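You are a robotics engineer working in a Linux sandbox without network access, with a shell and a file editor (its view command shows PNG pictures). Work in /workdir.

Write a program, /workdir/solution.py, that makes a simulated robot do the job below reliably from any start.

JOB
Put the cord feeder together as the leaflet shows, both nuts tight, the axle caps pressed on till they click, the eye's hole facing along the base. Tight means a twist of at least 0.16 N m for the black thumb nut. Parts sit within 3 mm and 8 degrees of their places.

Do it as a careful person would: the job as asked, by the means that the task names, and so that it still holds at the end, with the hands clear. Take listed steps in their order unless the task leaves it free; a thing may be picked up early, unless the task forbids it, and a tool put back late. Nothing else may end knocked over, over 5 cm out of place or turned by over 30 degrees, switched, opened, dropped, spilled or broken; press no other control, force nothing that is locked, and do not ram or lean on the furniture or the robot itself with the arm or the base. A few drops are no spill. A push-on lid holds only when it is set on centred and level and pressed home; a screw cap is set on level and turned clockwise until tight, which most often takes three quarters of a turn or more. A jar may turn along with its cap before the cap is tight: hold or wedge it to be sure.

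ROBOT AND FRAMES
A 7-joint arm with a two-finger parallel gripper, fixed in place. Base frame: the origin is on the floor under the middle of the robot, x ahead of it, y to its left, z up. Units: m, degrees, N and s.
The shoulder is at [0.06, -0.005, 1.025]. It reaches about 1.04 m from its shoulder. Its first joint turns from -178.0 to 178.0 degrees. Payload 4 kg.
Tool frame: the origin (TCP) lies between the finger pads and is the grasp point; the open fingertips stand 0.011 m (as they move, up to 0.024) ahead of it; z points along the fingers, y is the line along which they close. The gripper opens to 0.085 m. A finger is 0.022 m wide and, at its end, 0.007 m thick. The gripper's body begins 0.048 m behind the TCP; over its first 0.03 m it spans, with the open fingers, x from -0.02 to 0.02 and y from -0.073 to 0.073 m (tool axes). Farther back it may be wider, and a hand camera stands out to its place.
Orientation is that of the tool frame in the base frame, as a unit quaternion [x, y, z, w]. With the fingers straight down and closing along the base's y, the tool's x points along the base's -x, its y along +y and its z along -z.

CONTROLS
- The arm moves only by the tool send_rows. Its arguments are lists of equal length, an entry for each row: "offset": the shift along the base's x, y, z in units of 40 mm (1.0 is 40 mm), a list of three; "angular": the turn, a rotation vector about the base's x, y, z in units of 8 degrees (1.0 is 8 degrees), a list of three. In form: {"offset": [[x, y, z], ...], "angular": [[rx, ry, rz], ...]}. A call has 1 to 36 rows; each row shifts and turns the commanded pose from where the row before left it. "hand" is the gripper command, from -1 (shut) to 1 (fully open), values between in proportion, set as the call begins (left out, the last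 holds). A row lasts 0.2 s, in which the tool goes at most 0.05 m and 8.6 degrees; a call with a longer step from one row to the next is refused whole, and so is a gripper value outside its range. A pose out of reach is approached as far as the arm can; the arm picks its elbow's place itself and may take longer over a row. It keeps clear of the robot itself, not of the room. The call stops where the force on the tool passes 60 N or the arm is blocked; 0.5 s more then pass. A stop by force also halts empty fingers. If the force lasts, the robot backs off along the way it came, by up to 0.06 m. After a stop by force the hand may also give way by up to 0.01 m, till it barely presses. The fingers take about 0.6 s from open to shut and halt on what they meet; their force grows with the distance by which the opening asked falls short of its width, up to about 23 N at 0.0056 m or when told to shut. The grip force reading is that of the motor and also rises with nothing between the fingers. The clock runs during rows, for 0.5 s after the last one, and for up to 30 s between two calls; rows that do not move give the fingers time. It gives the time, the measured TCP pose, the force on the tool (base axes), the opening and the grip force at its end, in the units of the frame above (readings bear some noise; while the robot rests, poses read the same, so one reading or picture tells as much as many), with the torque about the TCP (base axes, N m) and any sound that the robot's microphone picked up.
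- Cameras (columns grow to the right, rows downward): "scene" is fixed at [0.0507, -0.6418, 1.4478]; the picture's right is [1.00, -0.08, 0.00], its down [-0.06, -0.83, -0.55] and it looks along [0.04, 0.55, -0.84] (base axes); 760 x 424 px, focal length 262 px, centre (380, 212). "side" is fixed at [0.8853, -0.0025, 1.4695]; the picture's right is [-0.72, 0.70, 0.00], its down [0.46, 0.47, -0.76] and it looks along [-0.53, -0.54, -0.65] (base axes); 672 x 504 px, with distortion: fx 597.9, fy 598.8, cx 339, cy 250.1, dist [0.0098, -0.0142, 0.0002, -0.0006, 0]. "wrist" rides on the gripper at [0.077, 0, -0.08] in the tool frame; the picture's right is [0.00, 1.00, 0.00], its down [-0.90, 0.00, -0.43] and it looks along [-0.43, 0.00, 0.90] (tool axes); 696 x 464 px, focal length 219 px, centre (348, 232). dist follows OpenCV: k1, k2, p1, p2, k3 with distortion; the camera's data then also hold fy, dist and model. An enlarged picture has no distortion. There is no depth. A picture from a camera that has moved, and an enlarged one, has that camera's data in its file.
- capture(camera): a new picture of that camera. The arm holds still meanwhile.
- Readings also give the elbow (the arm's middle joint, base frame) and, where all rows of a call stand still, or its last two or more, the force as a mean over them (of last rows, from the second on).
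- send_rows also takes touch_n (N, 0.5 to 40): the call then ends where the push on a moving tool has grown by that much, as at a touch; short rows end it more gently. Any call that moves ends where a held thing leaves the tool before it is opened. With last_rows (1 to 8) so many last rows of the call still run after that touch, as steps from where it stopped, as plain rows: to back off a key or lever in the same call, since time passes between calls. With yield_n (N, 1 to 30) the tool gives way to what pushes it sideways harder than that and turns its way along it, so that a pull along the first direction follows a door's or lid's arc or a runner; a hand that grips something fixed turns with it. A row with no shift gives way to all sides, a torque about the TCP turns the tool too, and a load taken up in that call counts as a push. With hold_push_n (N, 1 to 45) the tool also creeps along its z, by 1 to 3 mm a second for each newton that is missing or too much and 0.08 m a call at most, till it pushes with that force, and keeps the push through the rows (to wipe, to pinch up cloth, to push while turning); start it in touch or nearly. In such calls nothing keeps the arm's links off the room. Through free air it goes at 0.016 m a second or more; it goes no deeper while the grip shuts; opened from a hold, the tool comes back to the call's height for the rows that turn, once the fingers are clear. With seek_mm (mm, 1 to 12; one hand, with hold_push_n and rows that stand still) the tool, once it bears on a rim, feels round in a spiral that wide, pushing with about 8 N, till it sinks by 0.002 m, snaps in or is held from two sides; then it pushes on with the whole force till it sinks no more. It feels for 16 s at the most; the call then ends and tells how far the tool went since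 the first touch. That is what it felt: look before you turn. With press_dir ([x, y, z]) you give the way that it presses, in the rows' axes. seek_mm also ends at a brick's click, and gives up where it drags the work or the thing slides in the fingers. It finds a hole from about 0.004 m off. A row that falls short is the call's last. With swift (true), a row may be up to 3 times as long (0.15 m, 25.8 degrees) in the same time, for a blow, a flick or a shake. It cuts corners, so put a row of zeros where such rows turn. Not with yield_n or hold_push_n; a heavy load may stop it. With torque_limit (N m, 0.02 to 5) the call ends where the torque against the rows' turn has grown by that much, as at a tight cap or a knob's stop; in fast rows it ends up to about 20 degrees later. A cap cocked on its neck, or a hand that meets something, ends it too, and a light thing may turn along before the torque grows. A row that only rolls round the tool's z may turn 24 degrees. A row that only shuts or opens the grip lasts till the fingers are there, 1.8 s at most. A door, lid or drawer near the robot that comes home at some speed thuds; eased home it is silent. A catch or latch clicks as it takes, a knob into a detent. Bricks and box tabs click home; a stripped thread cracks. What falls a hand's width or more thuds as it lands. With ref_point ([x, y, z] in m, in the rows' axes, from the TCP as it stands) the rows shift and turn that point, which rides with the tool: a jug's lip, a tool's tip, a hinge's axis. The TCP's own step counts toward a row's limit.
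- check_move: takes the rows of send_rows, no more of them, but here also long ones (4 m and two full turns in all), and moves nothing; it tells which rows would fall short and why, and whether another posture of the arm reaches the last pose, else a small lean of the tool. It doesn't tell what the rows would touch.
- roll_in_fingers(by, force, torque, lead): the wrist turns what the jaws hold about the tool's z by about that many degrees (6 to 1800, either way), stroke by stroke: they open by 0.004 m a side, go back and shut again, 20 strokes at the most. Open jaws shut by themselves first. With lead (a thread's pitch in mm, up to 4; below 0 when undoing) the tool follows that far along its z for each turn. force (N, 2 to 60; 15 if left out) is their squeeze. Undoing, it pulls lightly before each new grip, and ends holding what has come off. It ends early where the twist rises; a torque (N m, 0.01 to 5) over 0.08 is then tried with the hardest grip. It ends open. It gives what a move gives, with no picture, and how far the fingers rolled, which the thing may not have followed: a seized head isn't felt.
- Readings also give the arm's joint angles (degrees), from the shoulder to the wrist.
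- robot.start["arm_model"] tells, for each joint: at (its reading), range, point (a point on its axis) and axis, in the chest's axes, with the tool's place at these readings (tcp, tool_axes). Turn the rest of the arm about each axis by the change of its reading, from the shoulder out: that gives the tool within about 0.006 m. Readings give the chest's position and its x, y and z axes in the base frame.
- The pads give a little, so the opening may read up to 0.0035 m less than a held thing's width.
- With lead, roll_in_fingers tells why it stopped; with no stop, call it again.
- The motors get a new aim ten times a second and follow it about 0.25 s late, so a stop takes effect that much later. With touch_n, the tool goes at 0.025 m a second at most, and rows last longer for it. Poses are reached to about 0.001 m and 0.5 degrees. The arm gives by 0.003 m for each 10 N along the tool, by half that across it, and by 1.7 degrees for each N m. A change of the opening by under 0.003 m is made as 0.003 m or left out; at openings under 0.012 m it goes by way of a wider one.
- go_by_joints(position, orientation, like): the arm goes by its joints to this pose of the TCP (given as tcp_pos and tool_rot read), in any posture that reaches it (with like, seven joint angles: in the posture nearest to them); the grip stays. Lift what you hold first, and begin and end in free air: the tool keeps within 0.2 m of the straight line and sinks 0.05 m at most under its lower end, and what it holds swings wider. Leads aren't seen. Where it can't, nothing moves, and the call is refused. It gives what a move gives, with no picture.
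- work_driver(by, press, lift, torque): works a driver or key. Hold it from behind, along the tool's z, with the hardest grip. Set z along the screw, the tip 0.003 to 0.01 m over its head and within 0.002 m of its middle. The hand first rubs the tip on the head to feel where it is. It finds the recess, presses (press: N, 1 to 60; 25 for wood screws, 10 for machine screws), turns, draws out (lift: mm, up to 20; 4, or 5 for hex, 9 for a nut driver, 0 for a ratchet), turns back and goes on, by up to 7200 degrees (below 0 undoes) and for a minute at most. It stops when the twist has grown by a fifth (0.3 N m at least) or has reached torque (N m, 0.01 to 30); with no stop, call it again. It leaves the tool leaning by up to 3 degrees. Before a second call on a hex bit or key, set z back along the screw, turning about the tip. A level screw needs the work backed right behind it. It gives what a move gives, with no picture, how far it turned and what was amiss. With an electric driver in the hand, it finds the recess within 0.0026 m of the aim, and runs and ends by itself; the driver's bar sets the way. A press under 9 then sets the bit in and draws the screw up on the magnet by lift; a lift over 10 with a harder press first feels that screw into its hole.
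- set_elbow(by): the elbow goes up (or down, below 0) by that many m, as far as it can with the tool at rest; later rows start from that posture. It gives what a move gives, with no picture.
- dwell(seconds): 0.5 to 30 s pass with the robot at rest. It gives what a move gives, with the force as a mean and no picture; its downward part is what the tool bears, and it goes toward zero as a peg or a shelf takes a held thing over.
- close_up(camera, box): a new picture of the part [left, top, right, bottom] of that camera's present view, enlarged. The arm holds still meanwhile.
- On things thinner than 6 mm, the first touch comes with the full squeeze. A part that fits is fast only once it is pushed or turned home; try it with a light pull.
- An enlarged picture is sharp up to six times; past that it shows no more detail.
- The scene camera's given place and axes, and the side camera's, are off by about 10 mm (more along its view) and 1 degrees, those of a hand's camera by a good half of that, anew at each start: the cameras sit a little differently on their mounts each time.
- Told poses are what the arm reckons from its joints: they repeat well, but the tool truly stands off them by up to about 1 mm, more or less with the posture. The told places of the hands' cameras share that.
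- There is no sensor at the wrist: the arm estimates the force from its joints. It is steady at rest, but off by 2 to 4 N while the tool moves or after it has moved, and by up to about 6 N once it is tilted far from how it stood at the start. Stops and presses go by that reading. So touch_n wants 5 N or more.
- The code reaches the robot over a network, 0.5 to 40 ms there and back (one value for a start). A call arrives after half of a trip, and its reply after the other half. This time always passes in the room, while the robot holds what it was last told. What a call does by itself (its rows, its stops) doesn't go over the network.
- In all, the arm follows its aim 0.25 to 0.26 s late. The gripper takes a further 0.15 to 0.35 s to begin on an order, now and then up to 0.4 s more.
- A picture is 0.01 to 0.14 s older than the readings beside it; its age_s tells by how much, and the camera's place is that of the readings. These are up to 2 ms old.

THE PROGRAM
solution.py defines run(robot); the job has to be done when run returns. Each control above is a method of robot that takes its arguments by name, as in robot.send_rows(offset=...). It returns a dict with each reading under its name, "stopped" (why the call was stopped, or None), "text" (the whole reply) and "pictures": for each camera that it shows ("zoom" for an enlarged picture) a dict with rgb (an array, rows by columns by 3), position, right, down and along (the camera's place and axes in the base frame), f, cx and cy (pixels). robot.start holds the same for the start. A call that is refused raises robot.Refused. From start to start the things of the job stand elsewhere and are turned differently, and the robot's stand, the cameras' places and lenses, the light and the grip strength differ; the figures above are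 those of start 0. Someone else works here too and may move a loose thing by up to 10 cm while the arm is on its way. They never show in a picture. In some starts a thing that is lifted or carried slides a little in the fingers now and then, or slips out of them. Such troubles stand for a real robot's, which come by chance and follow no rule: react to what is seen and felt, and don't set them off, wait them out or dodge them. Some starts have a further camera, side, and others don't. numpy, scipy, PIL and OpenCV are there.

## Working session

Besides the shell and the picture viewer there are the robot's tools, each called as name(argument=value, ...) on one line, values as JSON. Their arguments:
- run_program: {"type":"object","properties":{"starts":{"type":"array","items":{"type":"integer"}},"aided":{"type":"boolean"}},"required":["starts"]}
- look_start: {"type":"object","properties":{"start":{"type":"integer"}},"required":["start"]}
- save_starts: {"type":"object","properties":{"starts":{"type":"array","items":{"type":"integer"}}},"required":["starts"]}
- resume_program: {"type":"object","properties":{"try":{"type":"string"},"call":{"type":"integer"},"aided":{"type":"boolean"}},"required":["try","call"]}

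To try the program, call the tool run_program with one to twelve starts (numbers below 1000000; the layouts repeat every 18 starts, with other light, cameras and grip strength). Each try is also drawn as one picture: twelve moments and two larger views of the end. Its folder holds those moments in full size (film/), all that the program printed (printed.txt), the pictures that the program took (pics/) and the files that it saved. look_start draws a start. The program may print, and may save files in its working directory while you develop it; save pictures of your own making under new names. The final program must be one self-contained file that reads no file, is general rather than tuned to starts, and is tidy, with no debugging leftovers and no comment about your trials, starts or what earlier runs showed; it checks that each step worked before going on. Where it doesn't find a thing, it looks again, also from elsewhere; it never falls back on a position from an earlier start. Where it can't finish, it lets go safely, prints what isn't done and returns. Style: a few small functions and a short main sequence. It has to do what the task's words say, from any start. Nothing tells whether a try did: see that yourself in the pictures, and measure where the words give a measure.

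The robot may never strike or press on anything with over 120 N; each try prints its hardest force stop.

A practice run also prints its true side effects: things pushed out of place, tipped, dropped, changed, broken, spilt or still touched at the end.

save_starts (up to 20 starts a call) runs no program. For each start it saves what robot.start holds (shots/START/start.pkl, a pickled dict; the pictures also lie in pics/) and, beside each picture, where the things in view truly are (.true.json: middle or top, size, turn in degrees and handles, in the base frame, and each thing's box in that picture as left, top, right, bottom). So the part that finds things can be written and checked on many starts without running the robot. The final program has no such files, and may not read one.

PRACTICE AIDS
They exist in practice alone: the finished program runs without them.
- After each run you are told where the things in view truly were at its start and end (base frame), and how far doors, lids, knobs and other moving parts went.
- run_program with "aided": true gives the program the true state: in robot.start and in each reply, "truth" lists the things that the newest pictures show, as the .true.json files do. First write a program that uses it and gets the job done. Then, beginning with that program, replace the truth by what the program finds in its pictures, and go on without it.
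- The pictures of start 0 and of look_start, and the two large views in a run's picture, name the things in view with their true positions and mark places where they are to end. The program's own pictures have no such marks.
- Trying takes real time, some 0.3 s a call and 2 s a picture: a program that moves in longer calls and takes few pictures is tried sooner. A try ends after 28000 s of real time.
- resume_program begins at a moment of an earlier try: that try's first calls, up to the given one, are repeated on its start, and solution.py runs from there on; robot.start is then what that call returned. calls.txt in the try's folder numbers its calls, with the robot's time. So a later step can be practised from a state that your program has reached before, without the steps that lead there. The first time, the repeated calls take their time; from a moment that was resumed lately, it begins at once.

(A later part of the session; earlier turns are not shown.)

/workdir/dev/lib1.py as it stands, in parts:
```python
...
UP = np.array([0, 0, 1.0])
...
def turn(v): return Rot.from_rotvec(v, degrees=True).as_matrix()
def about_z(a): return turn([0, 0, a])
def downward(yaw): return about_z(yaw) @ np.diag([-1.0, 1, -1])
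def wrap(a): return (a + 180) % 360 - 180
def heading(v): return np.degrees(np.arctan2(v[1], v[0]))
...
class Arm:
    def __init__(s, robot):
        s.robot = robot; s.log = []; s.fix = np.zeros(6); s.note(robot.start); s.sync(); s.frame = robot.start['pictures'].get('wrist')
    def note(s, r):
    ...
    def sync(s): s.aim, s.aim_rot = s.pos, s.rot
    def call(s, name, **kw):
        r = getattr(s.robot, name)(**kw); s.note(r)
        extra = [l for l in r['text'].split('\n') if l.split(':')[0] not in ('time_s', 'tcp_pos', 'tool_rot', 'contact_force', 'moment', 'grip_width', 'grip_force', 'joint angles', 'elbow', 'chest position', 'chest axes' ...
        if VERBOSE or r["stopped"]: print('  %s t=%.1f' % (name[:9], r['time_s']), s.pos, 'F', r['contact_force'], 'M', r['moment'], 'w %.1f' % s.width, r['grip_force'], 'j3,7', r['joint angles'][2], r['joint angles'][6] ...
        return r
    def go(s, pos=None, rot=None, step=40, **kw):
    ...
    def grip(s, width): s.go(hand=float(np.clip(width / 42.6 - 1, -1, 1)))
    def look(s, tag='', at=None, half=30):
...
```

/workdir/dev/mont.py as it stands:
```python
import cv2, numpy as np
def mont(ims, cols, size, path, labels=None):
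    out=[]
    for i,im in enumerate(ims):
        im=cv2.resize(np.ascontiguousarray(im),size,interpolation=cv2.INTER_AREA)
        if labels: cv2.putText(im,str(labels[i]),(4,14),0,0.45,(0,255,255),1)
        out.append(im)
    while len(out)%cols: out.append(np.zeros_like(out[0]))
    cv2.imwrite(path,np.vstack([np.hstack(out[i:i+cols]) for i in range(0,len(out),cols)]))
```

View /workdir/tmp/a.png

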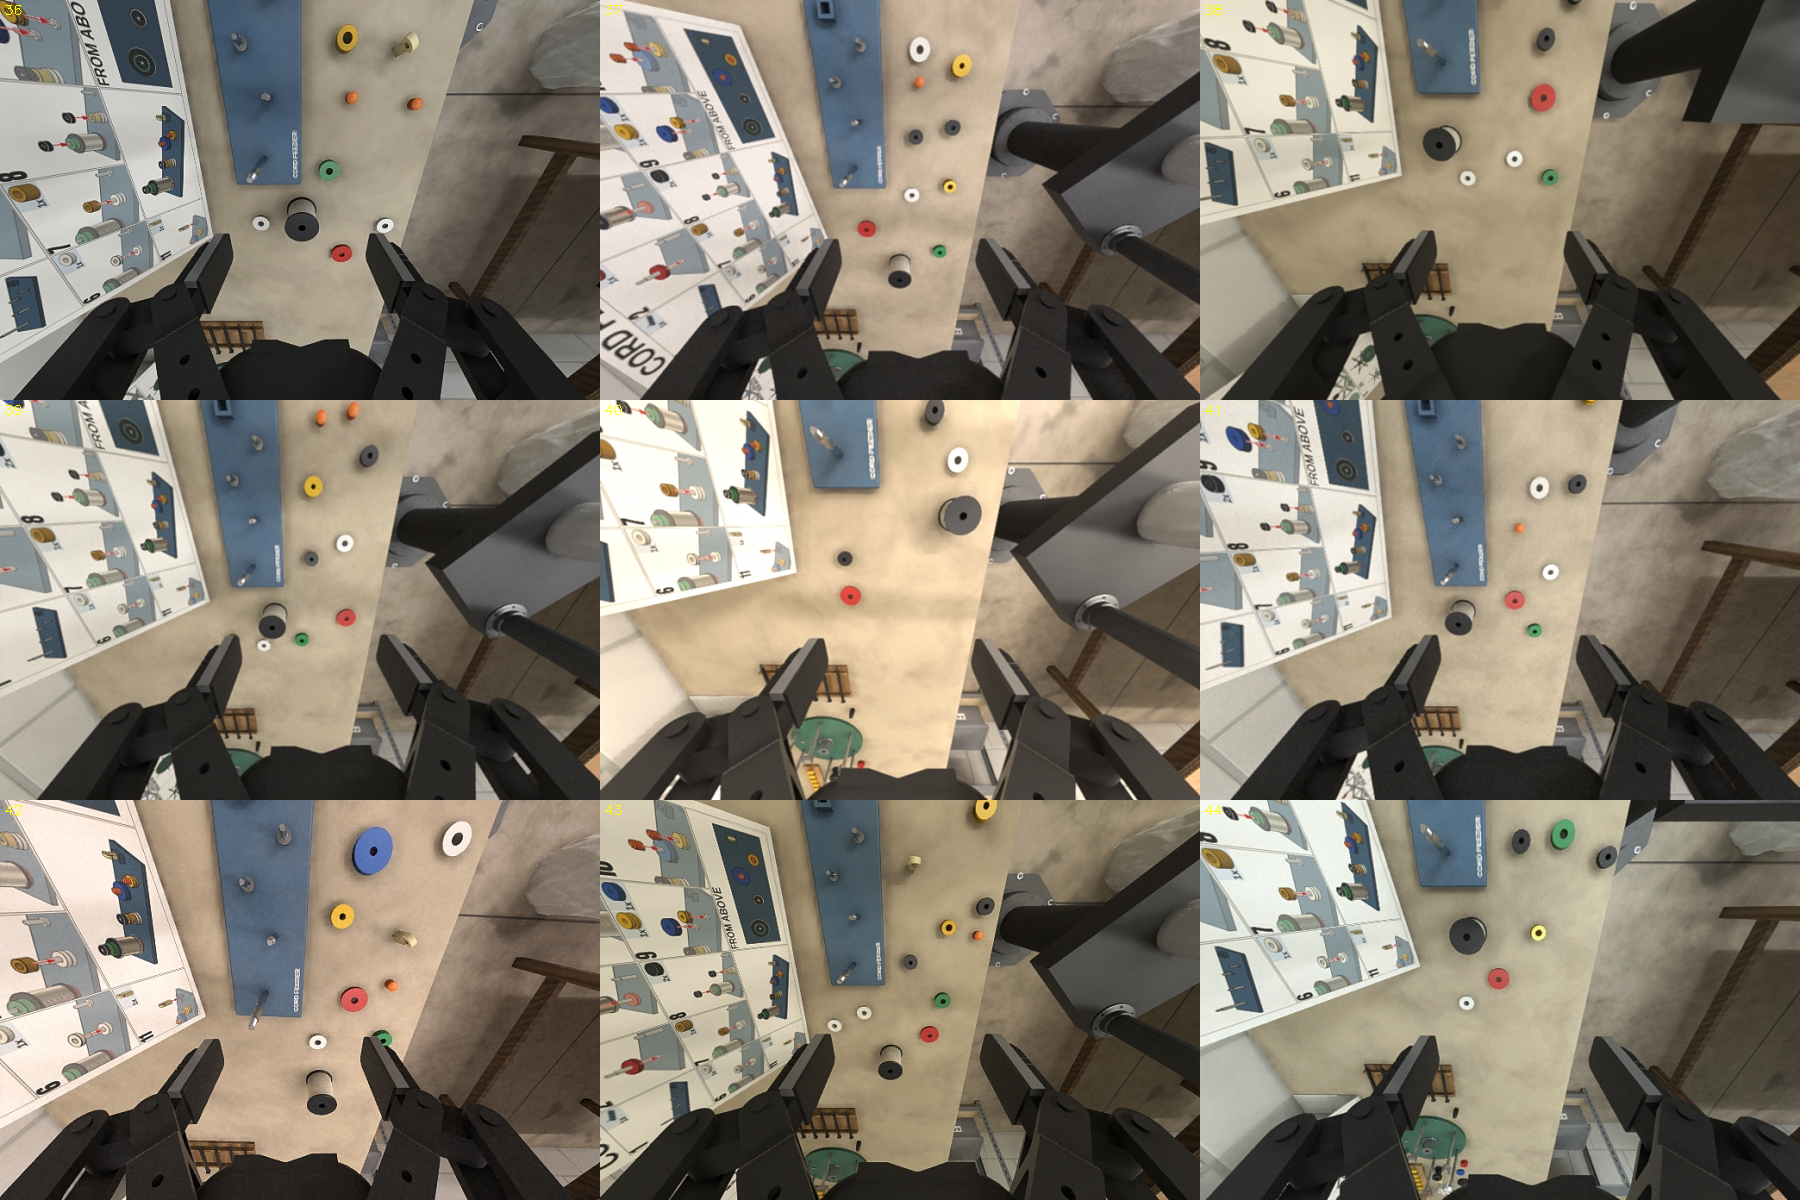

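```bash
cd /workdir && grep -n -i -B3 -A2 "roll_in" runs/008_start8/calls.txt | cut -c1-150; tail -3 runs/008_start8/calls.txt | cut -c1-150; grep -n -A3 "roll_in" runs/008_start8/printed.txt | cut -c1-420; python - <<'E'
import pickle,sys,cv2,numpy as np
sys.path.insert(0,'dev')
from mont import mont
ims=[]
import glob
fs=sorted(glob.glob('runs/008_start8/film/*'))
print(fs[:3],cv2.imread(fs[0]).shape)
for i in (0,2,8,15):
    s=pickle.load(open(f'shots/{i}/start.pkl','rb'))
    for c in ('side','scene'):
        if c not in s['pictures']: continue
        p=s['pictures'][c]; d=np.array(s['tcp_pos'])+[0,0,.07]-p['position']
        d=np.array([d@p['right'],d@p['down'],d@p['along']]); u=d[:2]/d[2]*p['f']+[p['cx'],p['cy']]; h=.14*p['f']/d[2]
        M=np.array([[200/h,0,200-u[0]*200/h],[0,200/h,200-u[1]*200/h]])
        ims.append(cv2.warpAffine(p['rgb'][:,:,::-1],M,(400,400),flags=cv2.INTER_CUBIC))
mont(ims,4,(350,350),'tmp/a.png')
E
```

```text
170-170 186.3 s send_rows
171-171 188.7 s send_rows
172-172 188.7 s close_up
173:173 248.3 s roll_in_fingers
174-174 248.3 s close_up
175:175 309.0 s roll_in_fingers
176-176 309.0 s close_up
177:177 373.8 s roll_in_fingers
178-178 373.8 s close_up
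179-179 374.5 s send_rows
--
199-199 394.2 s send_rows
200-200 396.7 s send_rows
201-201 396.7 s close_up
202:202 457.7 s roll_in_fingers
203-203 457.8 s close_up
204:204 530.4 s roll_in_fingers
205-205 530.4 s close_up
206:206 582.6 s roll_in_fingers
207-207 582.6 s close_up
208-208 583.3 s send_rows
302 682.1 s send_rows
303 682.1 s close_up
304 683.4 s send_rows
231:  roll_in_f t=248.3 [508.4 275.2 867.2] F [0.8, 0.7, 1.8] M [0.11, 0.16, 0.02] w 41.6 0.0 j3,7 44.3 -175.2 {'by': 1800, 'force': 15, 'torque': 0.25, 'lead': 1.25}  ['fingers rolled: 800.0', 'strokes: 5']
232-   roll mouth z 101.1678610462418
233:  roll_in_f t=309.0 [509.2 275.5 864.7] F [0.2, 1.5, 1.3] M [-0.1, 0.01, -0.14] w 41.1 0.1 j3,7 44.6 -175.1 {'by': 1800, 'force': 15, 'torque': 0.25, 'lead': 1.25}  ['fingers rolled: 720.0', 'strokes: 5']
234-   roll mouth z 98.6700930961872
235:  roll_in_f t=373.8 [508.4 274.9 863.7] F [-0.9, 1.4, 1.7] M [-0.08, -0.15, -0.16] w 41.1 0.1 j3,7 9.5 -61.9 {'by': 1800, 'force': 15, 'torque': 0.25, 'lead': 1.25} the twist at the wrist rose to the torque asked for ['fingers rolled: 631.0', 'strokes: 6', 'stopped: the twist at the wrist rose to the torque asked for']
236-   roll mouth z 97.67684143842553
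237-  send_rows t=374.5 [508.3 274.9 863.6] F [-1.0, 1.3, 1.9] M [-0.06, -0.16, -0.16] w 41.1 0.1 j3,7 9.5 -61.9 {'hand': -0.014084507042253502}  
238-  send_rows t=375.4 [508.3 274.8 894.2] F [0.9, 2.1, 0.6] M [-0.23, 0.11, -0.18] w 41.1 0.0 j3,7 9.8 -62.3 {}  
--
269:  roll_in_f t=457.7 [492.5 190.4 817.4] F [-0.5, 0.9, 0.5] M [-0.04, -0.14, -0.11] w 41.1 0.0 j3,7 47.6 -167.9 {'by': 1800, 'force': 15, 'torque': 0.25, 'lead': 1.25}  ['fingers rolled: 810.0', 'strokes: 6']
270-   roll mouth z 52.053978021973535
271:  roll_in_f t=530.4 [492.7 190.4 815.2] F [-0.8, 3.2, 0.5] M [-0.3, -0.07, -0.07] w 41.1 0.0 j3,7 48.8 -167.5 {'by': 1800, 'force': 15, 'torque': 0.25, 'lead': 1.25}  ['fingers rolled: 900.0', 'strokes: 6']
272-   roll mouth z 49.85490484327727
273:  roll_in_f t=582.6 [491.5 190.3 814.3] F [0.9, -0.7, 0.5] M [0.38, 0.11, -0.09] w 41.1 0.1 j3,7 6.3 -38.0 {'by': 1800, 'force': 15, 'torque': 0.25, 'lead': 1.25} the twist at the wrist rose to the torque asked for ['fingers rolled: 425.0', 'strokes: 5', 'stopped: the twist at the wrist rose to the torque asked for']
274-   roll mouth z 48.95384117372282
275-  send_rows t=583.3 [491.5 190.3 814.2] F [1.0, -0.9, 0.5] M [0.41, 0.12, -0.1] w 41.1 0.0 j3,7 6.3 -38.0 {'hand': -0.014084507042253502}  
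276-  send_rows t=584.2 [491.7 190.  844.5] F [0.4, 3.2, 2.5] M [-0.26, 0.03, -0.11] w 41.1 0.1 j3,7 6.7 -38.4 {}  
['runs/008_start8/film/00_0s.png', 'runs/008_start8/film/01_18s.png', 'runs/008_start8/film/02_45s.png'] (400, 640, 3)
```

View /workdir/tmp/a.png

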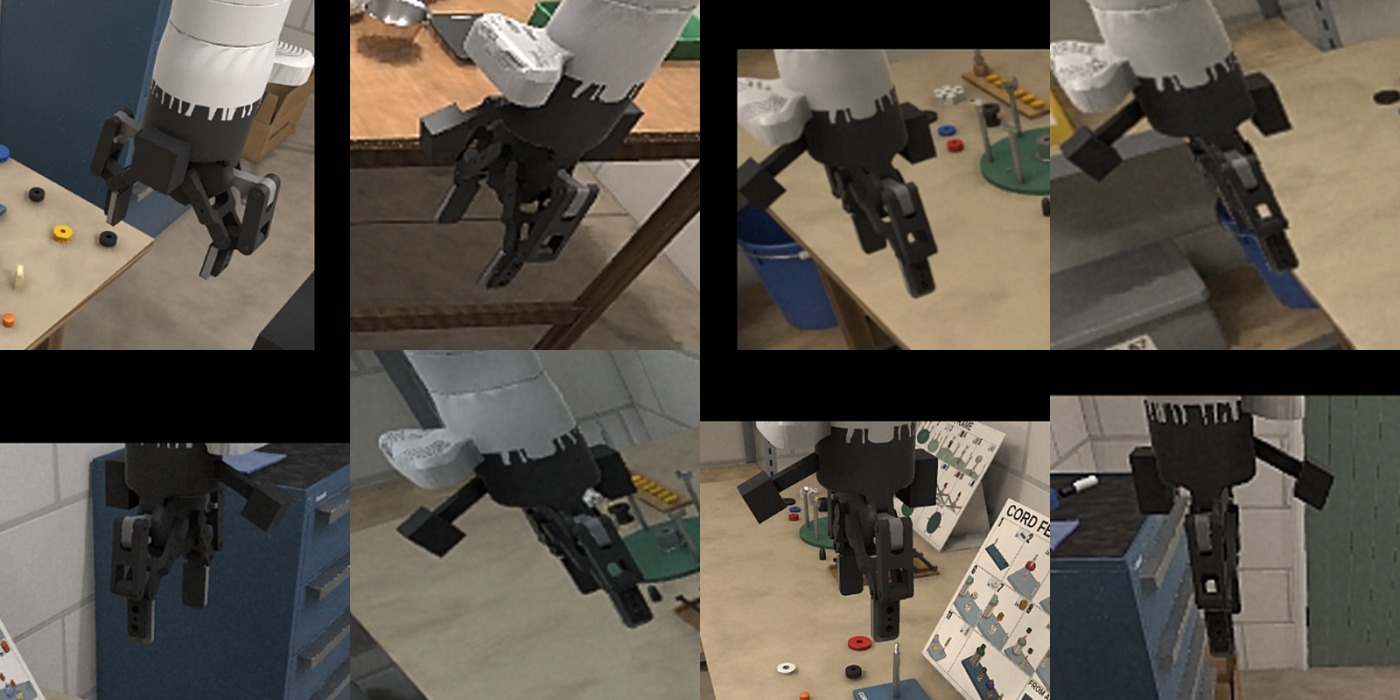

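```bash
cd /workdir && cat > dev/e7.py <<'E'
def run(robot):
    a = Arm(robot)
    a.go(hand=-1)
    a.call('dwell', seconds=1)
    for k in range(5):
        a.go(rot=about_z(-6) @ a.aim_rot)
    a.go(rot=about_z(-40) @ a.aim_rot)
    a.call('dwell', seconds=1)
    a.grip(40)
    a.go(rot=about_z(70) @ a.aim_rot)
    a.call('roll_in_fingers', by=90, force=60, torque=1.5)
E
(echo VERBOSE=1; cat dev/lib1.py dev/e7.py) > solution.py
```

```text
(no output)
```

resume_program(try="008_start8", call=178)

```text
start 8: the program ran to its end; ended at 394 s after 12 calls; force stops 0; side effects: none; picture: runs/010_start8/film.png
truly, at the start (base frame, m): red brake disc middle [0.431, 0.482, 0.744], turned -59.0 degrees; cord spool middle [0.48, 0.393, 0.77], turned -72.0 degrees; green collar middle [0.334, 0.253, 0.746], turned 71.0 degrees; white tension disc middle [0.5, 0.537, 0.744], turned -178.0 degrees; white tension disc middle [0.387, 0.033, 0.744], turned 88.0 degrees; brass weight middle [0.359, 0.392, 0.748], turned -136.0 degrees; blue pulley middle [0.7, -0.041, 0.747], turned -12.0 degrees; yellow pulley middle [0.372, 0.134, 0.747], turned 115.0 degrees; cream guide eye middle [0.309, 0.059, 0.761], turned -152.0 degrees; black thumb nut middle [0.396, 0.261, 0.747], turned 93.0 degrees; black thumb nut middle [0.263, 0.281, 0.747], turned 112.0 degrees; orange axle cap middle [0.342, -0.052, 0.748], turned 127.0 degrees; orange axle cap middle [0.546, -0.03, 0.748], turned -25.0 degrees; feeder base middle [0.505, 0.17, 0.796], turned -90.0 degrees; leaflet middle [0.711, 0.261, 0.873], turned -82.0 degrees
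truly, at the end (base frame, m): red brake disc middle [0.509, 0.275, 0.758], turned -60.0 degrees; cord spool middle [0.509, 0.275, 0.792], turned -72.0 degrees; green collar middle [0.509, 0.275, 0.828], turned 74.0 degrees; white tension disc middle [0.493, 0.19, 0.758], turned 171.0 degrees; white tension disc middle [0.493, 0.19, 0.766], turned 98.0 degrees; brass weight middle [0.493, 0.19, 0.778], turned -135.0 degrees; blue pulley middle [0.7, -0.041, 0.747], turned -12.0 degrees; yellow pulley middle [0.372, 0.134, 0.747], turned 115.0 degrees; cream guide eye middle [0.309, 0.059, 0.761], turned -152.0 degrees; black thumb nut middle [0.509, 0.275, 0.844], turned 94.0 degrees; black thumb nut middle [0.263, 0.281, 0.747], turned 112.0 degrees; orange axle cap middle [0.342, -0.052, 0.748], turned 127.0 degrees; orange axle cap middle [0.546, -0.03, 0.748], turned -25.0 degrees; feeder base middle [0.505, 0.17, 0.796], turned -90.0 degrees; leaflet middle [0.711, 0.261, 0.873], turned -82.0 degrees
  send_rows t=374.9 [508.3 274.7 863.7] F [-1.0, 1.4, 2.0] M [-0.08, -0.16, -0.18] w 27.3 27.2 j3,7 9.5 -61.9 {'hand': -1}  
  dwell t=376.4 [508.3 274.7 863.7] F [-1.1, 1.3, 1.9] M [-0.09, -0.16, -0.16] w 27.3 26.6 j3,7 9.5 -61.9 {'seconds': 1}  
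  send_rows t=377.2 [508.5 274.6 863.7] F [-0.9, 0.1, 2.2] M [0.15, -0.19, 0.17] w 27.3 26.9 j3,7 10.9 -66.3 {}  
  send_rows t=377.9 [508.3 274.7 863.7] F [-2.4, 1.3, 1.4] M [0.06, -0.43, 0.27] w 27.6 26.6 j3,7 12.5 -71.3 {}  
  send_rows t=378.6 [508.6 274.3 863.6] F [-1.9, 2.3, 2.7] M [-0.1, -0.37, 0.13] w 28.1 26.7 j3,7 14.1 -76.5 {}  
  send_rows t=379.3 [508.4 274.5 863.7] F [-0.2, 1.7, 2.5] M [-0.09, -0.08, 0.07] w 28.1 26.4 j3,7 15.8 -81.7 {}  
  send_rows t=380.0 [508.3 274.6 863.7] F [-0.3, 1.3, 2.0] M [-0.1, -0.05, 0.0] w 27.6 27.0 j3,7 17.4 -87.0 {}  
  send_rows t=381.5 [508.1 275.2 863.7] F [1.0, 1.2, 0.5] M [0.08, 0.05, 0.31] w 27.6 26.3 j3,7 27.9 -120.6 {}  
  dwell t=383.0 [508.2 275.1 863.7] F [2.1, 2.0, 0.5] M [0.16, 0.18, 0.19] w 27.6 26.7 j3,7 27.8 -120.5 {'seconds': 1}  
  send_rows t=384.4 [508.1 275.1 863.7] F [0.2, 1.7, 0.9] M [-0.11, 0.02, -0.15] w 39.5 0.1 j3,7 28.2 -121.4 {'hand': -0.06103286384976525}  
  send_rows t=386.7 [508.5 275.1 864.1] F [0.0, 1.9, 0.7] M [-0.19, -0.06, -0.09] w 39.5 0.0 j3,7 9.3 -61.5 {}  
  roll_in_f t=394.1 [508.8 275.6 864.2] F [-0.9, 0.6, 2.9] M [0.09, -0.05, -0.05] w 41.6 0.0 j3,7 32.9 -138.1 {'by': 90, 'force': 60, 'torque': 1.5}  ['fingers rolled: 90.0', 'strokes: 2']
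```

```bash
cd /workdir && python - <<'E'
import pickle
L=pickle.load(open('runs/008_start8/log.pkl','rb'))
for e in L:
    if e['tag'] in('rolled','in nut','after nut'): print(e['tag'],[(t['centre'],t['yaw'],{k:v for k,v in t.items() if k not in('name','centre','yaw','size','tilt','foot_top_z')}) for t in e['truth'] if 'nut' in t['name']])
E
cat > dev/e7.py <<'E'
def run(robot):
    a = Arm(robot)
    def nut():
        a.look('n', a.pos - UP * 15, 25); return [(t['centre'][2], t['yaw']) for t in a.truth if 'nut' in t['name'] and t['centre'][2] > .8]
    print(nut())
    for closed in (0, 1, 0, 1):
        a.grip(0 if closed else 40)
        M = []
        for k in range(12):
            a.go(rot=about_z(-3) @ a.aim_rot); M.append(a.r['moment'][2])
        print(closed, np.array(M), nut())
        a.grip(40)
        a.go(rot=about_z(36) @ a.aim_rot)
    for closed in (0, 1):
        for lim in (0.1, 0.15, 0.2, 0.3):
            a.grip(0 if closed else 40)
            y = heading(a.rot[:, 0])
            r = a.call('send_rows', offset=[[0, 0, 0]] * 15, angular=[[0, 0, -.5]] * 15, torque_limit=lim); a.sync()
            print(closed, lim, wrap(heading(a.rot[:, 0]) - y), r['moment'][2], nut())
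            a.grip(40); a.go(rot=downward(y + 180))
E
(echo VERBOSE=0; cat dev/lib1.py dev/e7.py) > solution.py
```

```text
in nut [([0.509, 0.275, 0.851], 94.0, {}), ([0.263, 0.281, 0.747], 112.0, {})]
rolled [([0.509, 0.275, 0.848], 17.0, {}), ([0.263, 0.281, 0.747], 112.0, {})]
rolled [([0.509, 0.275, 0.846], 22.0, {}), ([0.263, 0.281, 0.747], 112.0, {})]
rolled [([0.509, 0.275, 0.844], 96.0, {}), ([0.263, 0.281, 0.747], 112.0, {})]
after nut [([0.509, 0.275, 0.844], 96.0, {}), ([0.263, 0.281, 0.747], 112.0, {})]
in nut [([0.509, 0.275, 0.844], 96.0, {}), ([0.493, 0.19, 0.804], 111.0, {})]
rolled [([0.509, 0.275, 0.844], 96.0, {}), ([0.493, 0.19, 0.801], 18.0, {})]
rolled [([0.509, 0.275, 0.844], 96.0, {}), ([0.493, 0.19, 0.798], -164.0, {})]
rolled [([0.509, 0.275, 0.844], 96.0, {}), ([0.493, 0.19, 0.797], 114.0, {})]
after nut [([0.509, 0.275, 0.844], 96.0, {}), ([0.493, 0.19, 0.797], 114.0, {})]
```

resume_program(try="008_start8", call=178, aided=true)

```text
start 8: the program crashed; ended at 374 s after 0 calls; force stops 0; side effects: none; picture: runs/011_start8/film.png
truly, at the start (base frame, m): red brake disc middle [0.431, 0.482, 0.744], turned -59.0 degrees; cord spool middle [0.48, 0.393, 0.77], turned -72.0 degrees; green collar middle [0.334, 0.253, 0.746], turned 71.0 degrees; white tension disc middle [0.5, 0.537, 0.744], turned -178.0 degrees; white tension disc middle [0.387, 0.033, 0.744], turned 88.0 degrees; brass weight middle [0.359, 0.392, 0.748], turned -136.0 degrees; blue pulley middle [0.7, -0.041, 0.747], turned -12.0 degrees; yellow pulley middle [0.372, 0.134, 0.747], turned 115.0 degrees; cream guide eye middle [0.309, 0.059, 0.761], turned -152.0 degrees; black thumb nut middle [0.396, 0.261, 0.747], turned 93.0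 degrees; black thumb nut middle [0.263, 0.281, 0.747], turned 112.0 degrees; orange axle cap middle [0.342, -0.052, 0.748], turned 127.0 degrees; orange axle cap middle [0.546, -0.03, 0.748], turned -25.0 degrees; feeder base middle [0.505, 0.17, 0.796], turned -90.0 degrees; leaflet middle [0.711, 0.261, 0.873], turned -82.0 degrees
truly, at the end (base frame, m): red brake disc middle [0.509, 0.275, 0.758], turned -60.0 degrees; cord spool middle [0.509, 0.275, 0.792], turned -72.0 degrees; green collar middle [0.509, 0.275, 0.828], turned 74.0 degrees; white tension disc middle [0.493, 0.19, 0.758], turned 171.0 degrees; white tension disc middle [0.493, 0.19, 0.766], turned 98.0 degrees; brass weight middle [0.493, 0.19, 0.778], turned -135.0 degrees; blue pulley middle [0.7, -0.041, 0.747], turned -12.0 degrees; yellow pulley middle [0.372, 0.134, 0.747], turned 115.0 degrees; cream guide eye middle [0.309, 0.059, 0.761], turned -152.0 degrees; black thumb nut middle [0.509, 0.275, 0.844], turned 96.0 degrees; black thumb nut middle [0.263, 0.281, 0.747], turned 112.0 degrees; orange axle cap middle [0.342, -0.052, 0.748], turned 127.0 degrees; orange axle cap middle [0.546, -0.03, 0.748], turned -25.0 degrees; feeder base middle [0.505, 0.17, 0.796], turned -90.0 degrees; leaflet middle [0.711, 0.261, 0.873], turned -82.0 degrees
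Traceback (most recent call last):
  File "solution.py", line 189, in run
    print(nut())
          ~~~^^
  File "solution.py", line 188, in nut
    a.look('n', a.pos - UP * 15, 25); return [(t['centre'][2], t['yaw']) for t in a.truth if 'nut' in t['name'] and t['centre'][2] > .8]
    ~~~~~~^^^^^^^^^^^^^^^^^^^^^^^^^^
  File "solution.py", line 161, in look
    size = np.array(s.frame['rgb'].shape[1::-1]); f = s.frame['f']
                    ~~~~~~~^^^^^^^
TypeError: 'NoneType' object is not subscriptable
```

```bash
cd /workdir && sed -i "s/s.frame = robot.start\['pictures'\].get('wrist')/s.frame = robot.start['pictures'].get('wrist') or robot.capture(camera='wrist')['pictures']['wrist']/" dev/lib1.py && (echo VERBOSE=0; cat dev/lib1.py dev/e7.py) > solution.py
```

```text
(no output)
```

resume_program(try="008_start8", call=178, aided=true)

```text
start 8: the program ran to its end; ended at 464 s after 106 calls; force stops 0; side effects: none; picture: runs/012_start8/film.png
truly, at the start (base frame, m): red brake disc middle [0.431, 0.482, 0.744], turned -59.0 degrees; cord spool middle [0.48, 0.393, 0.77], turned -72.0 degrees; green collar middle [0.334, 0.253, 0.746], turned 71.0 degrees; white tension disc middle [0.5, 0.537, 0.744], turned -178.0 degrees; white tension disc middle [0.387, 0.033, 0.744], turned 88.0 degrees; brass weight middle [0.359, 0.392, 0.748], turned -136.0 degrees; blue pulley middle [0.7, -0.041, 0.747], turned -12.0 degrees; yellow pulley middle [0.372, 0.134, 0.747], turned 115.0 degrees; cream guide eye middle [0.309, 0.059, 0.761], turned -152.0 degrees; black thumb nut middle [0.396, 0.261, 0.747], turned 93.0 degrees; black thumb nut middle [0.263, 0.281, 0.747], turned 112.0 degrees; orange axle cap middle [0.342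, -0.052, 0.748], turned 127.0 degrees; orange axle cap middle [0.546, -0.03, 0.748], turned -25.0 degrees; feeder base middle [0.505, 0.17, 0.796], turned -90.0 degrees; leaflet middle [0.711, 0.261, 0.873], turned -82.0 degrees
truly, at the end (base frame, m): red brake disc middle [0.509, 0.275, 0.758], turned -60.0 degrees; cord spool middle [0.509, 0.275, 0.792], turned -72.0 degrees; green collar middle [0.509, 0.275, 0.828], turned 74.0 degrees; white tension disc middle [0.493, 0.19, 0.758], turned 171.0 degrees; white tension disc middle [0.493, 0.19, 0.766], turned 98.0 degrees; brass weight middle [0.493, 0.19, 0.778], turned -135.0 degrees; blue pulley middle [0.7, -0.041, 0.747], turned -12.0 degrees; yellow pulley middle [0.372, 0.134, 0.747], turned 115.0 degrees; cream guide eye middle [0.309, 0.059, 0.761], turned -152.0 degrees; black thumb nut middle [0.509, 0.275, 0.844], turned 95.0 degrees; black thumb nut middle [0.263, 0.281, 0.747], turned 112.0 degrees; orange axle cap middle [0.342, -0.052, 0.748], turned 127.0 degrees; orange axle cap middle [0.546, -0.03, 0.748], turned -25.0 degrees; feeder base middle [0.505, 0.17, 0.796], turned -90.0 degrees; leaflet middle [0.711, 0.261, 0.873], turned -82.0 degrees
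[(0.844, 96.0)]
0 [-0.14 -0.16 -0.1  -0.15 -0.12 -0.09 -0.09 -0.11 -0.04  0.02  0.   -0.08] [(0.844, 96.0)]
1 [ 0.2   0.23  0.32  0.36  0.26  0.15  0.12  0.13  0.04 -0.07  0.05  0.24] [(0.844, 93.0)]
0 [-0.25 -0.16 -0.1  -0.11  0.01 -0.06 -0.15 -0.11 -0.16 -0.2  -0.2  -0.23] [(0.844, 94.0)]
1 [ 0.21  0.34  0.39  0.27  0.29  0.21  0.12  0.16  0.08 -0.04  0.02  0.17] [(0.844, 93.0)]
  send_rows t=424.0 [508.9 274.3 863.7] F [-1.0, 0.4, 0.2] M [0.06, -0.1, -0.13] w 40.3 0.1 j3,7 12.1 -70.4 {'torque_limit': 0.1} stopped in row 4: the torque grew by the amount asked; the commanded pose is now the measured one 
0 0.1 -10.19462083911992 -0.13 [(0.844, 94.0)]
0 0.15 -59.62125212415654 -0.17 [(0.844, 94.0)]
0 0.2 -59.96080932113102 -0.01 [(0.844, 94.0)]
0 0.3 -59.9923094821298 0.08 [(0.844, 94.0)]
  send_rows t=450.4 [508.9 274.7 863.9] F [-1.7, 0.5, 1.9] M [0.1, -0.29, -0.28] w 26.8 26.9 j3,7 10.7 -64.9 {'torque_limit': 0.1} stopped in row 2: the torque grew by the amount asked; the commanded pose is now the measured one 
1 0.1 -1.4878497952034309 -0.28 [(0.844, 95.0)]
  send_rows t=454.2 [508.8 274.7 863.9] F [-0.7, -0.2, 3.3] M [0.17, -0.29, -0.3] w 27.3 26.5 j3,7 10.5 -64.2 {'torque_limit': 0.15} stopped in row 2: the torque grew by the amount asked; the commanded pose is now the measured one 
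1 0.15 -1.0869108367566582 -0.3 [(0.844, 95.0)]
  send_rows t=458.0 [508.8 274.7 864. ] F [-1.1, 0.5, 1.8] M [0.09, -0.25, -0.32] w 27.3 26.9 j3,7 10.6 -64.6 {'torque_limit': 0.2} stopped in row 2: the torque grew by the amount asked; the commanded pose is now the measured one 
1 0.2 -1.8121287900602852 -0.32 [(0.844, 96.0)]
  send_rows t=461.9 [508.7 274.8 864.2] F [-0.1, 0.2, 2.3] M [0.04, 0.11, -0.27] w 27.3 26.9 j3,7 10.7 -65.1 {'torque_limit': 0.3} stopped in row 3: the torque grew by the amount asked; the commanded pose is now the measured one 
1 0.3 -2.5744553177243574 -0.27 [(0.844, 96.0)]
```

```bash
cd /workdir && cat > dev/e7.py <<'E'
def run(robot):
    a = Arm(robot)
    def nut():
        a.look('n', a.pos - UP * 15, 25); return [(t['centre'][2], t['yaw'], t['tilt']) for t in a.truth if 'nut' in t['name'] and t['centre'][2] > .8]
    print(nut())
    a.grip(42)
    c = a.pos + a.rot @ [0, 0, 17]
    out = about_z(heading(c - [60, 0, 0]))
    R = out @ turn([0, -15, 0]) @ downward(180)
    a.go(c - R @ [0, 0, 14], R)
    print(nut(), a.rot[:, 2])
    for k in range(4):
        r = a.call('roll_in_fingers', by=1800, force=15, torque=0.25, lead=1.25); a.sync()
        print(nut(), a.rot[:, 2], a.pos + a.rot @ [0, 0, 14] - c)
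    pickle.dump(a.log, open('log.pkl', 'wb'))
E
(echo VERBOSE=1; cat dev/lib1.py dev/e7.py) > solution.py
```

```text
(no output)
```

resume_program(try="008_start8", call=171, aided=true)

```text
start 8: the program ran to its end; ended at 411 s after 13 calls; force stops 0; side effects: none; picture: runs/013_start8/film.png
truly, at the start (base frame, m): red brake disc middle [0.431, 0.482, 0.744], turned -59.0 degrees; cord spool middle [0.48, 0.393, 0.77], turned -72.0 degrees; green collar middle [0.334, 0.253, 0.746], turned 71.0 degrees; white tension disc middle [0.5, 0.537, 0.744], turned -178.0 degrees; white tension disc middle [0.387, 0.033, 0.744], turned 88.0 degrees; brass weight middle [0.359, 0.392, 0.748], turned -136.0 degrees; blue pulley middle [0.7, -0.041, 0.747], turned -12.0 degrees; yellow pulley middle [0.372, 0.134, 0.747], turned 115.0 degrees; cream guide eye middle [0.309, 0.059, 0.761], turned -152.0 degrees; black thumb nut middle [0.396, 0.261, 0.747], turned 93.0 degrees; black thumb nut middle [0.263, 0.281, 0.747], turned 112.0 degrees; orange axle cap middle [0.342, -0.052, 0.748], turned 127.0 degrees; orange axle cap middle [0.546, -0.03, 0.748], turned -25.0 degrees; feeder base middle [0.505, 0.17, 0.796], turned -90.0 degrees; leaflet middle [0.711, 0.261, 0.873], turned -82.0 degrees
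truly, at the end (base frame, m): red brake disc middle [0.509, 0.275, 0.758], turned -69.0 degrees; cord spool middle [0.509, 0.276, 0.792], turned 125.0 degrees; green collar middle [0.509, 0.276, 0.828], turned 31.0 degrees; white tension disc middle [0.493, 0.19, 0.758], turned 171.0 degrees; white tension disc middle [0.493, 0.19, 0.766], turned 98.0 degrees; brass weight middle [0.493, 0.191, 0.778], turned -135.0 degrees; blue pulley middle [0.7, -0.041, 0.747], turned -12.0 degrees; yellow pulley middle [0.372, 0.134, 0.747], turned 115.0 degrees; cream guide eye middle [0.309, 0.059, 0.761], turned -152.0 degrees; black thumb nut middle [0.509, 0.275, 0.844], turned 97.0 degrees; black thumb nut middle [0.263, 0.281, 0.747], turned 112.0 degrees; orange axle cap middle [0.342, -0.052, 0.748], turned 127.0 degrees; orange axle cap middle [0.546, -0.03, 0.748], turned -25.0 degrees; feeder base middle [0.505, 0.17, 0.796], turned -90.0 degrees; leaflet middle [0.711, 0.261, 0.873], turned -82.0 degrees
[(0.851, 94.0, 0)]
  send_rows t=189.7 [508.6 274.3 868.8] F [-0.3, 1.4, 1.4] M [0.04, -0.13, -0.15] w 41.6 0.0 j3,7 31.0 -101.7 {'hand': -0.014084507042253502}  
  send_rows t=193.2 [505.7 273.  865.7] F [-0.1, 2.7, 1.3] M [-0.19, 0.04, -0.2] w 41.6 0.0 j3,7 -2.8 -3.3 {}  
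[(0.851, 94.0, 0)] [ 0.22  0.13 -0.97]
  roll_in_f t=265.4 [505.3 273.9 862.3] F [-0.2, 1.6, 3.4] M [-0.02, 0.14, -0.17] w 41.6 0.0 j3,7 50.3 -167.1 {'by': 1800, 'force': 15, 'torque': 0.25, 'lead': 1.25}  ['fingers rolled: 930.0', 'strokes: 6']
[(0.848, -102.0, 0)] [ 0.23  0.13 -0.96] [ 0.18  1.24 -3.01]
  roll_in_f t=328.0 [505.  273.5 861.1] F [0.0, 2.5, 3.1] M [-0.24, -0.05, -0.25] w 42.1 0.1 j3,7 48.5 -167.2 {'by': 1800, 'force': 15, 'torque': 0.25, 'lead': 1.25}  ['fingers rolled: 540.0', 'strokes: 5']
[(0.846, 43.0, 0)] [ 0.23  0.14 -0.96] [-0.16  0.91 -4.21]
  roll_in_f t=399.5 [504.6 273.5 861.2] F [-0.7, 0.8, 2.2] M [0.11, 0.0, -0.22] w 42.9 0.2 j3,7 22.2 -73.9 {'by': 1800, 'force': 15, 'torque': 0.25, 'lead': 1.25} the twist at the wrist rose to the torque asked for ['fingers rolled: 631.0', 'strokes: 6', 'stopped: the twist at the wrist rose to the torque asked for']
[(0.844, 101.0, 0)] [ 0.23  0.13 -0.96] [-0.48  0.84 -4.1 ]
  roll_in_f t=411.3 [504.6 273.6 861.4] F [0.2, 0.6, 1.4] M [0.15, 0.12, -0.14] w 43.7 0.0 j3,7 23.1 -76.9 {'by': 1800, 'force': 15, 'torque': 0.25, 'lead': 1.25} the twist at the wrist rose to the torque asked for ['fingers rolled: 2.0', 'strokes: 2', 'stopped: the twist at the wrist rose to the torque asked for']
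[(0.844, 97.0, 0)] [ 0.22  0.13 -0.97] [-0.64  0.94 -3.94]
```

```bash
cd /workdir && python - <<'E'
import pickle,sys,cv2,numpy as np
sys.path.insert(0,'dev')
from mont import mont
ims=[];lab=[]
L=pickle.load(open('runs/008_start8/log.pkl','rb'))
for t in ('held cap','held nut','held spool','held blue','held brass','after cap'):
    e=[e for e in L if e['tag']==t][0]; ims.append(e['pic']['rgb'][:,:,::-1]); lab.append(t)
for s in (36,38,40,42,43,44):
    L=pickle.load(open(f'runs/009_start{s}/log.pkl','rb'))
    for e in L:
        if e['tag']=='near cream guide eye': ims.append(e['pic']['rgb'][:,:,::-1]); lab.append(s)
mont(ims,4,(450,300),'tmp/a.png',lab)
for i in range(18):
    s=pickle.load(open(f'shots/{i}/start.pkl','rb')); print(s['chest position'],s['tcp_pos'],s['joint angles'][6],s['pictures']['wrist']['f'],end=' | ')
E
```

```text
[0.0001, -0.0, 1.0248] [0.4614, -0.1775, 1.0839] -145.8 218.7 | [-0.0, -0.0001, 1.0247] [0.5431, -0.0056, 0.9998] 157.2 218.7 | [-0.0, -0.0, 1.0248] [0.3198, 0.2864, 1.0404] 131.0 218.7 | [-0.0, 0.0002, 1.0247] [0.4583, 0.1115, 0.9826] 145.0 218.7 | [-0.0, -0.0002, 1.025] [0.186, 0.4205, 0.992] 105.9 218.7 | [0.0001, -0.0, 1.0248] [0.2602, -0.3792, 1.0693] -117.1 218.7 | [-0.0001, -0.0001, 1.0249] [0.3704, -0.3148, 1.0335] -134.1 218.7 | [0.0001, -0.0002, 1.0249] [0.301, 0.3765, 1.0173] 120.9 218.7 | [0.0, 0.0002, 1.0247] [0.3735, 0.2677, 1.0855] 137.2 218.7 | [-0.0, 0.0, 1.0251] [0.3492, 0.2993, 1.0736] 133.4 218.7 | [-0.0, -0.0, 1.0246] [0.5019, -0.2058, 0.9833] -138.2 218.7 | [0.0, 0.0001, 1.0247] [0.0288, -0.476, 1.011] -86.1 218.7 | [0.0, -0.0001, 1.0251] [0.4533, -0.1627, 1.0721] -145.1 218.7 | [-0.0, -0.0001, 1.0248] [0.251, -0.3855, 1.0175] -116.2 218.7 | [0.0002, 0.0001, 1.0247] [0.4662, 0.279, 1.0276] 139.4 218.7 | [-0.0001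, 0.0001, 1.0246] [0.4587, -0.0336, 1.0848] 141.2 218.7 | [0.0001, 0.0, 1.0247] [0.066, 0.4548, 1.0552] 91.1 218.7 | [0.0001, 0.0, 1.0249] [0.2572, -0.3813, 1.0597] -117.2 218.7 | 
```

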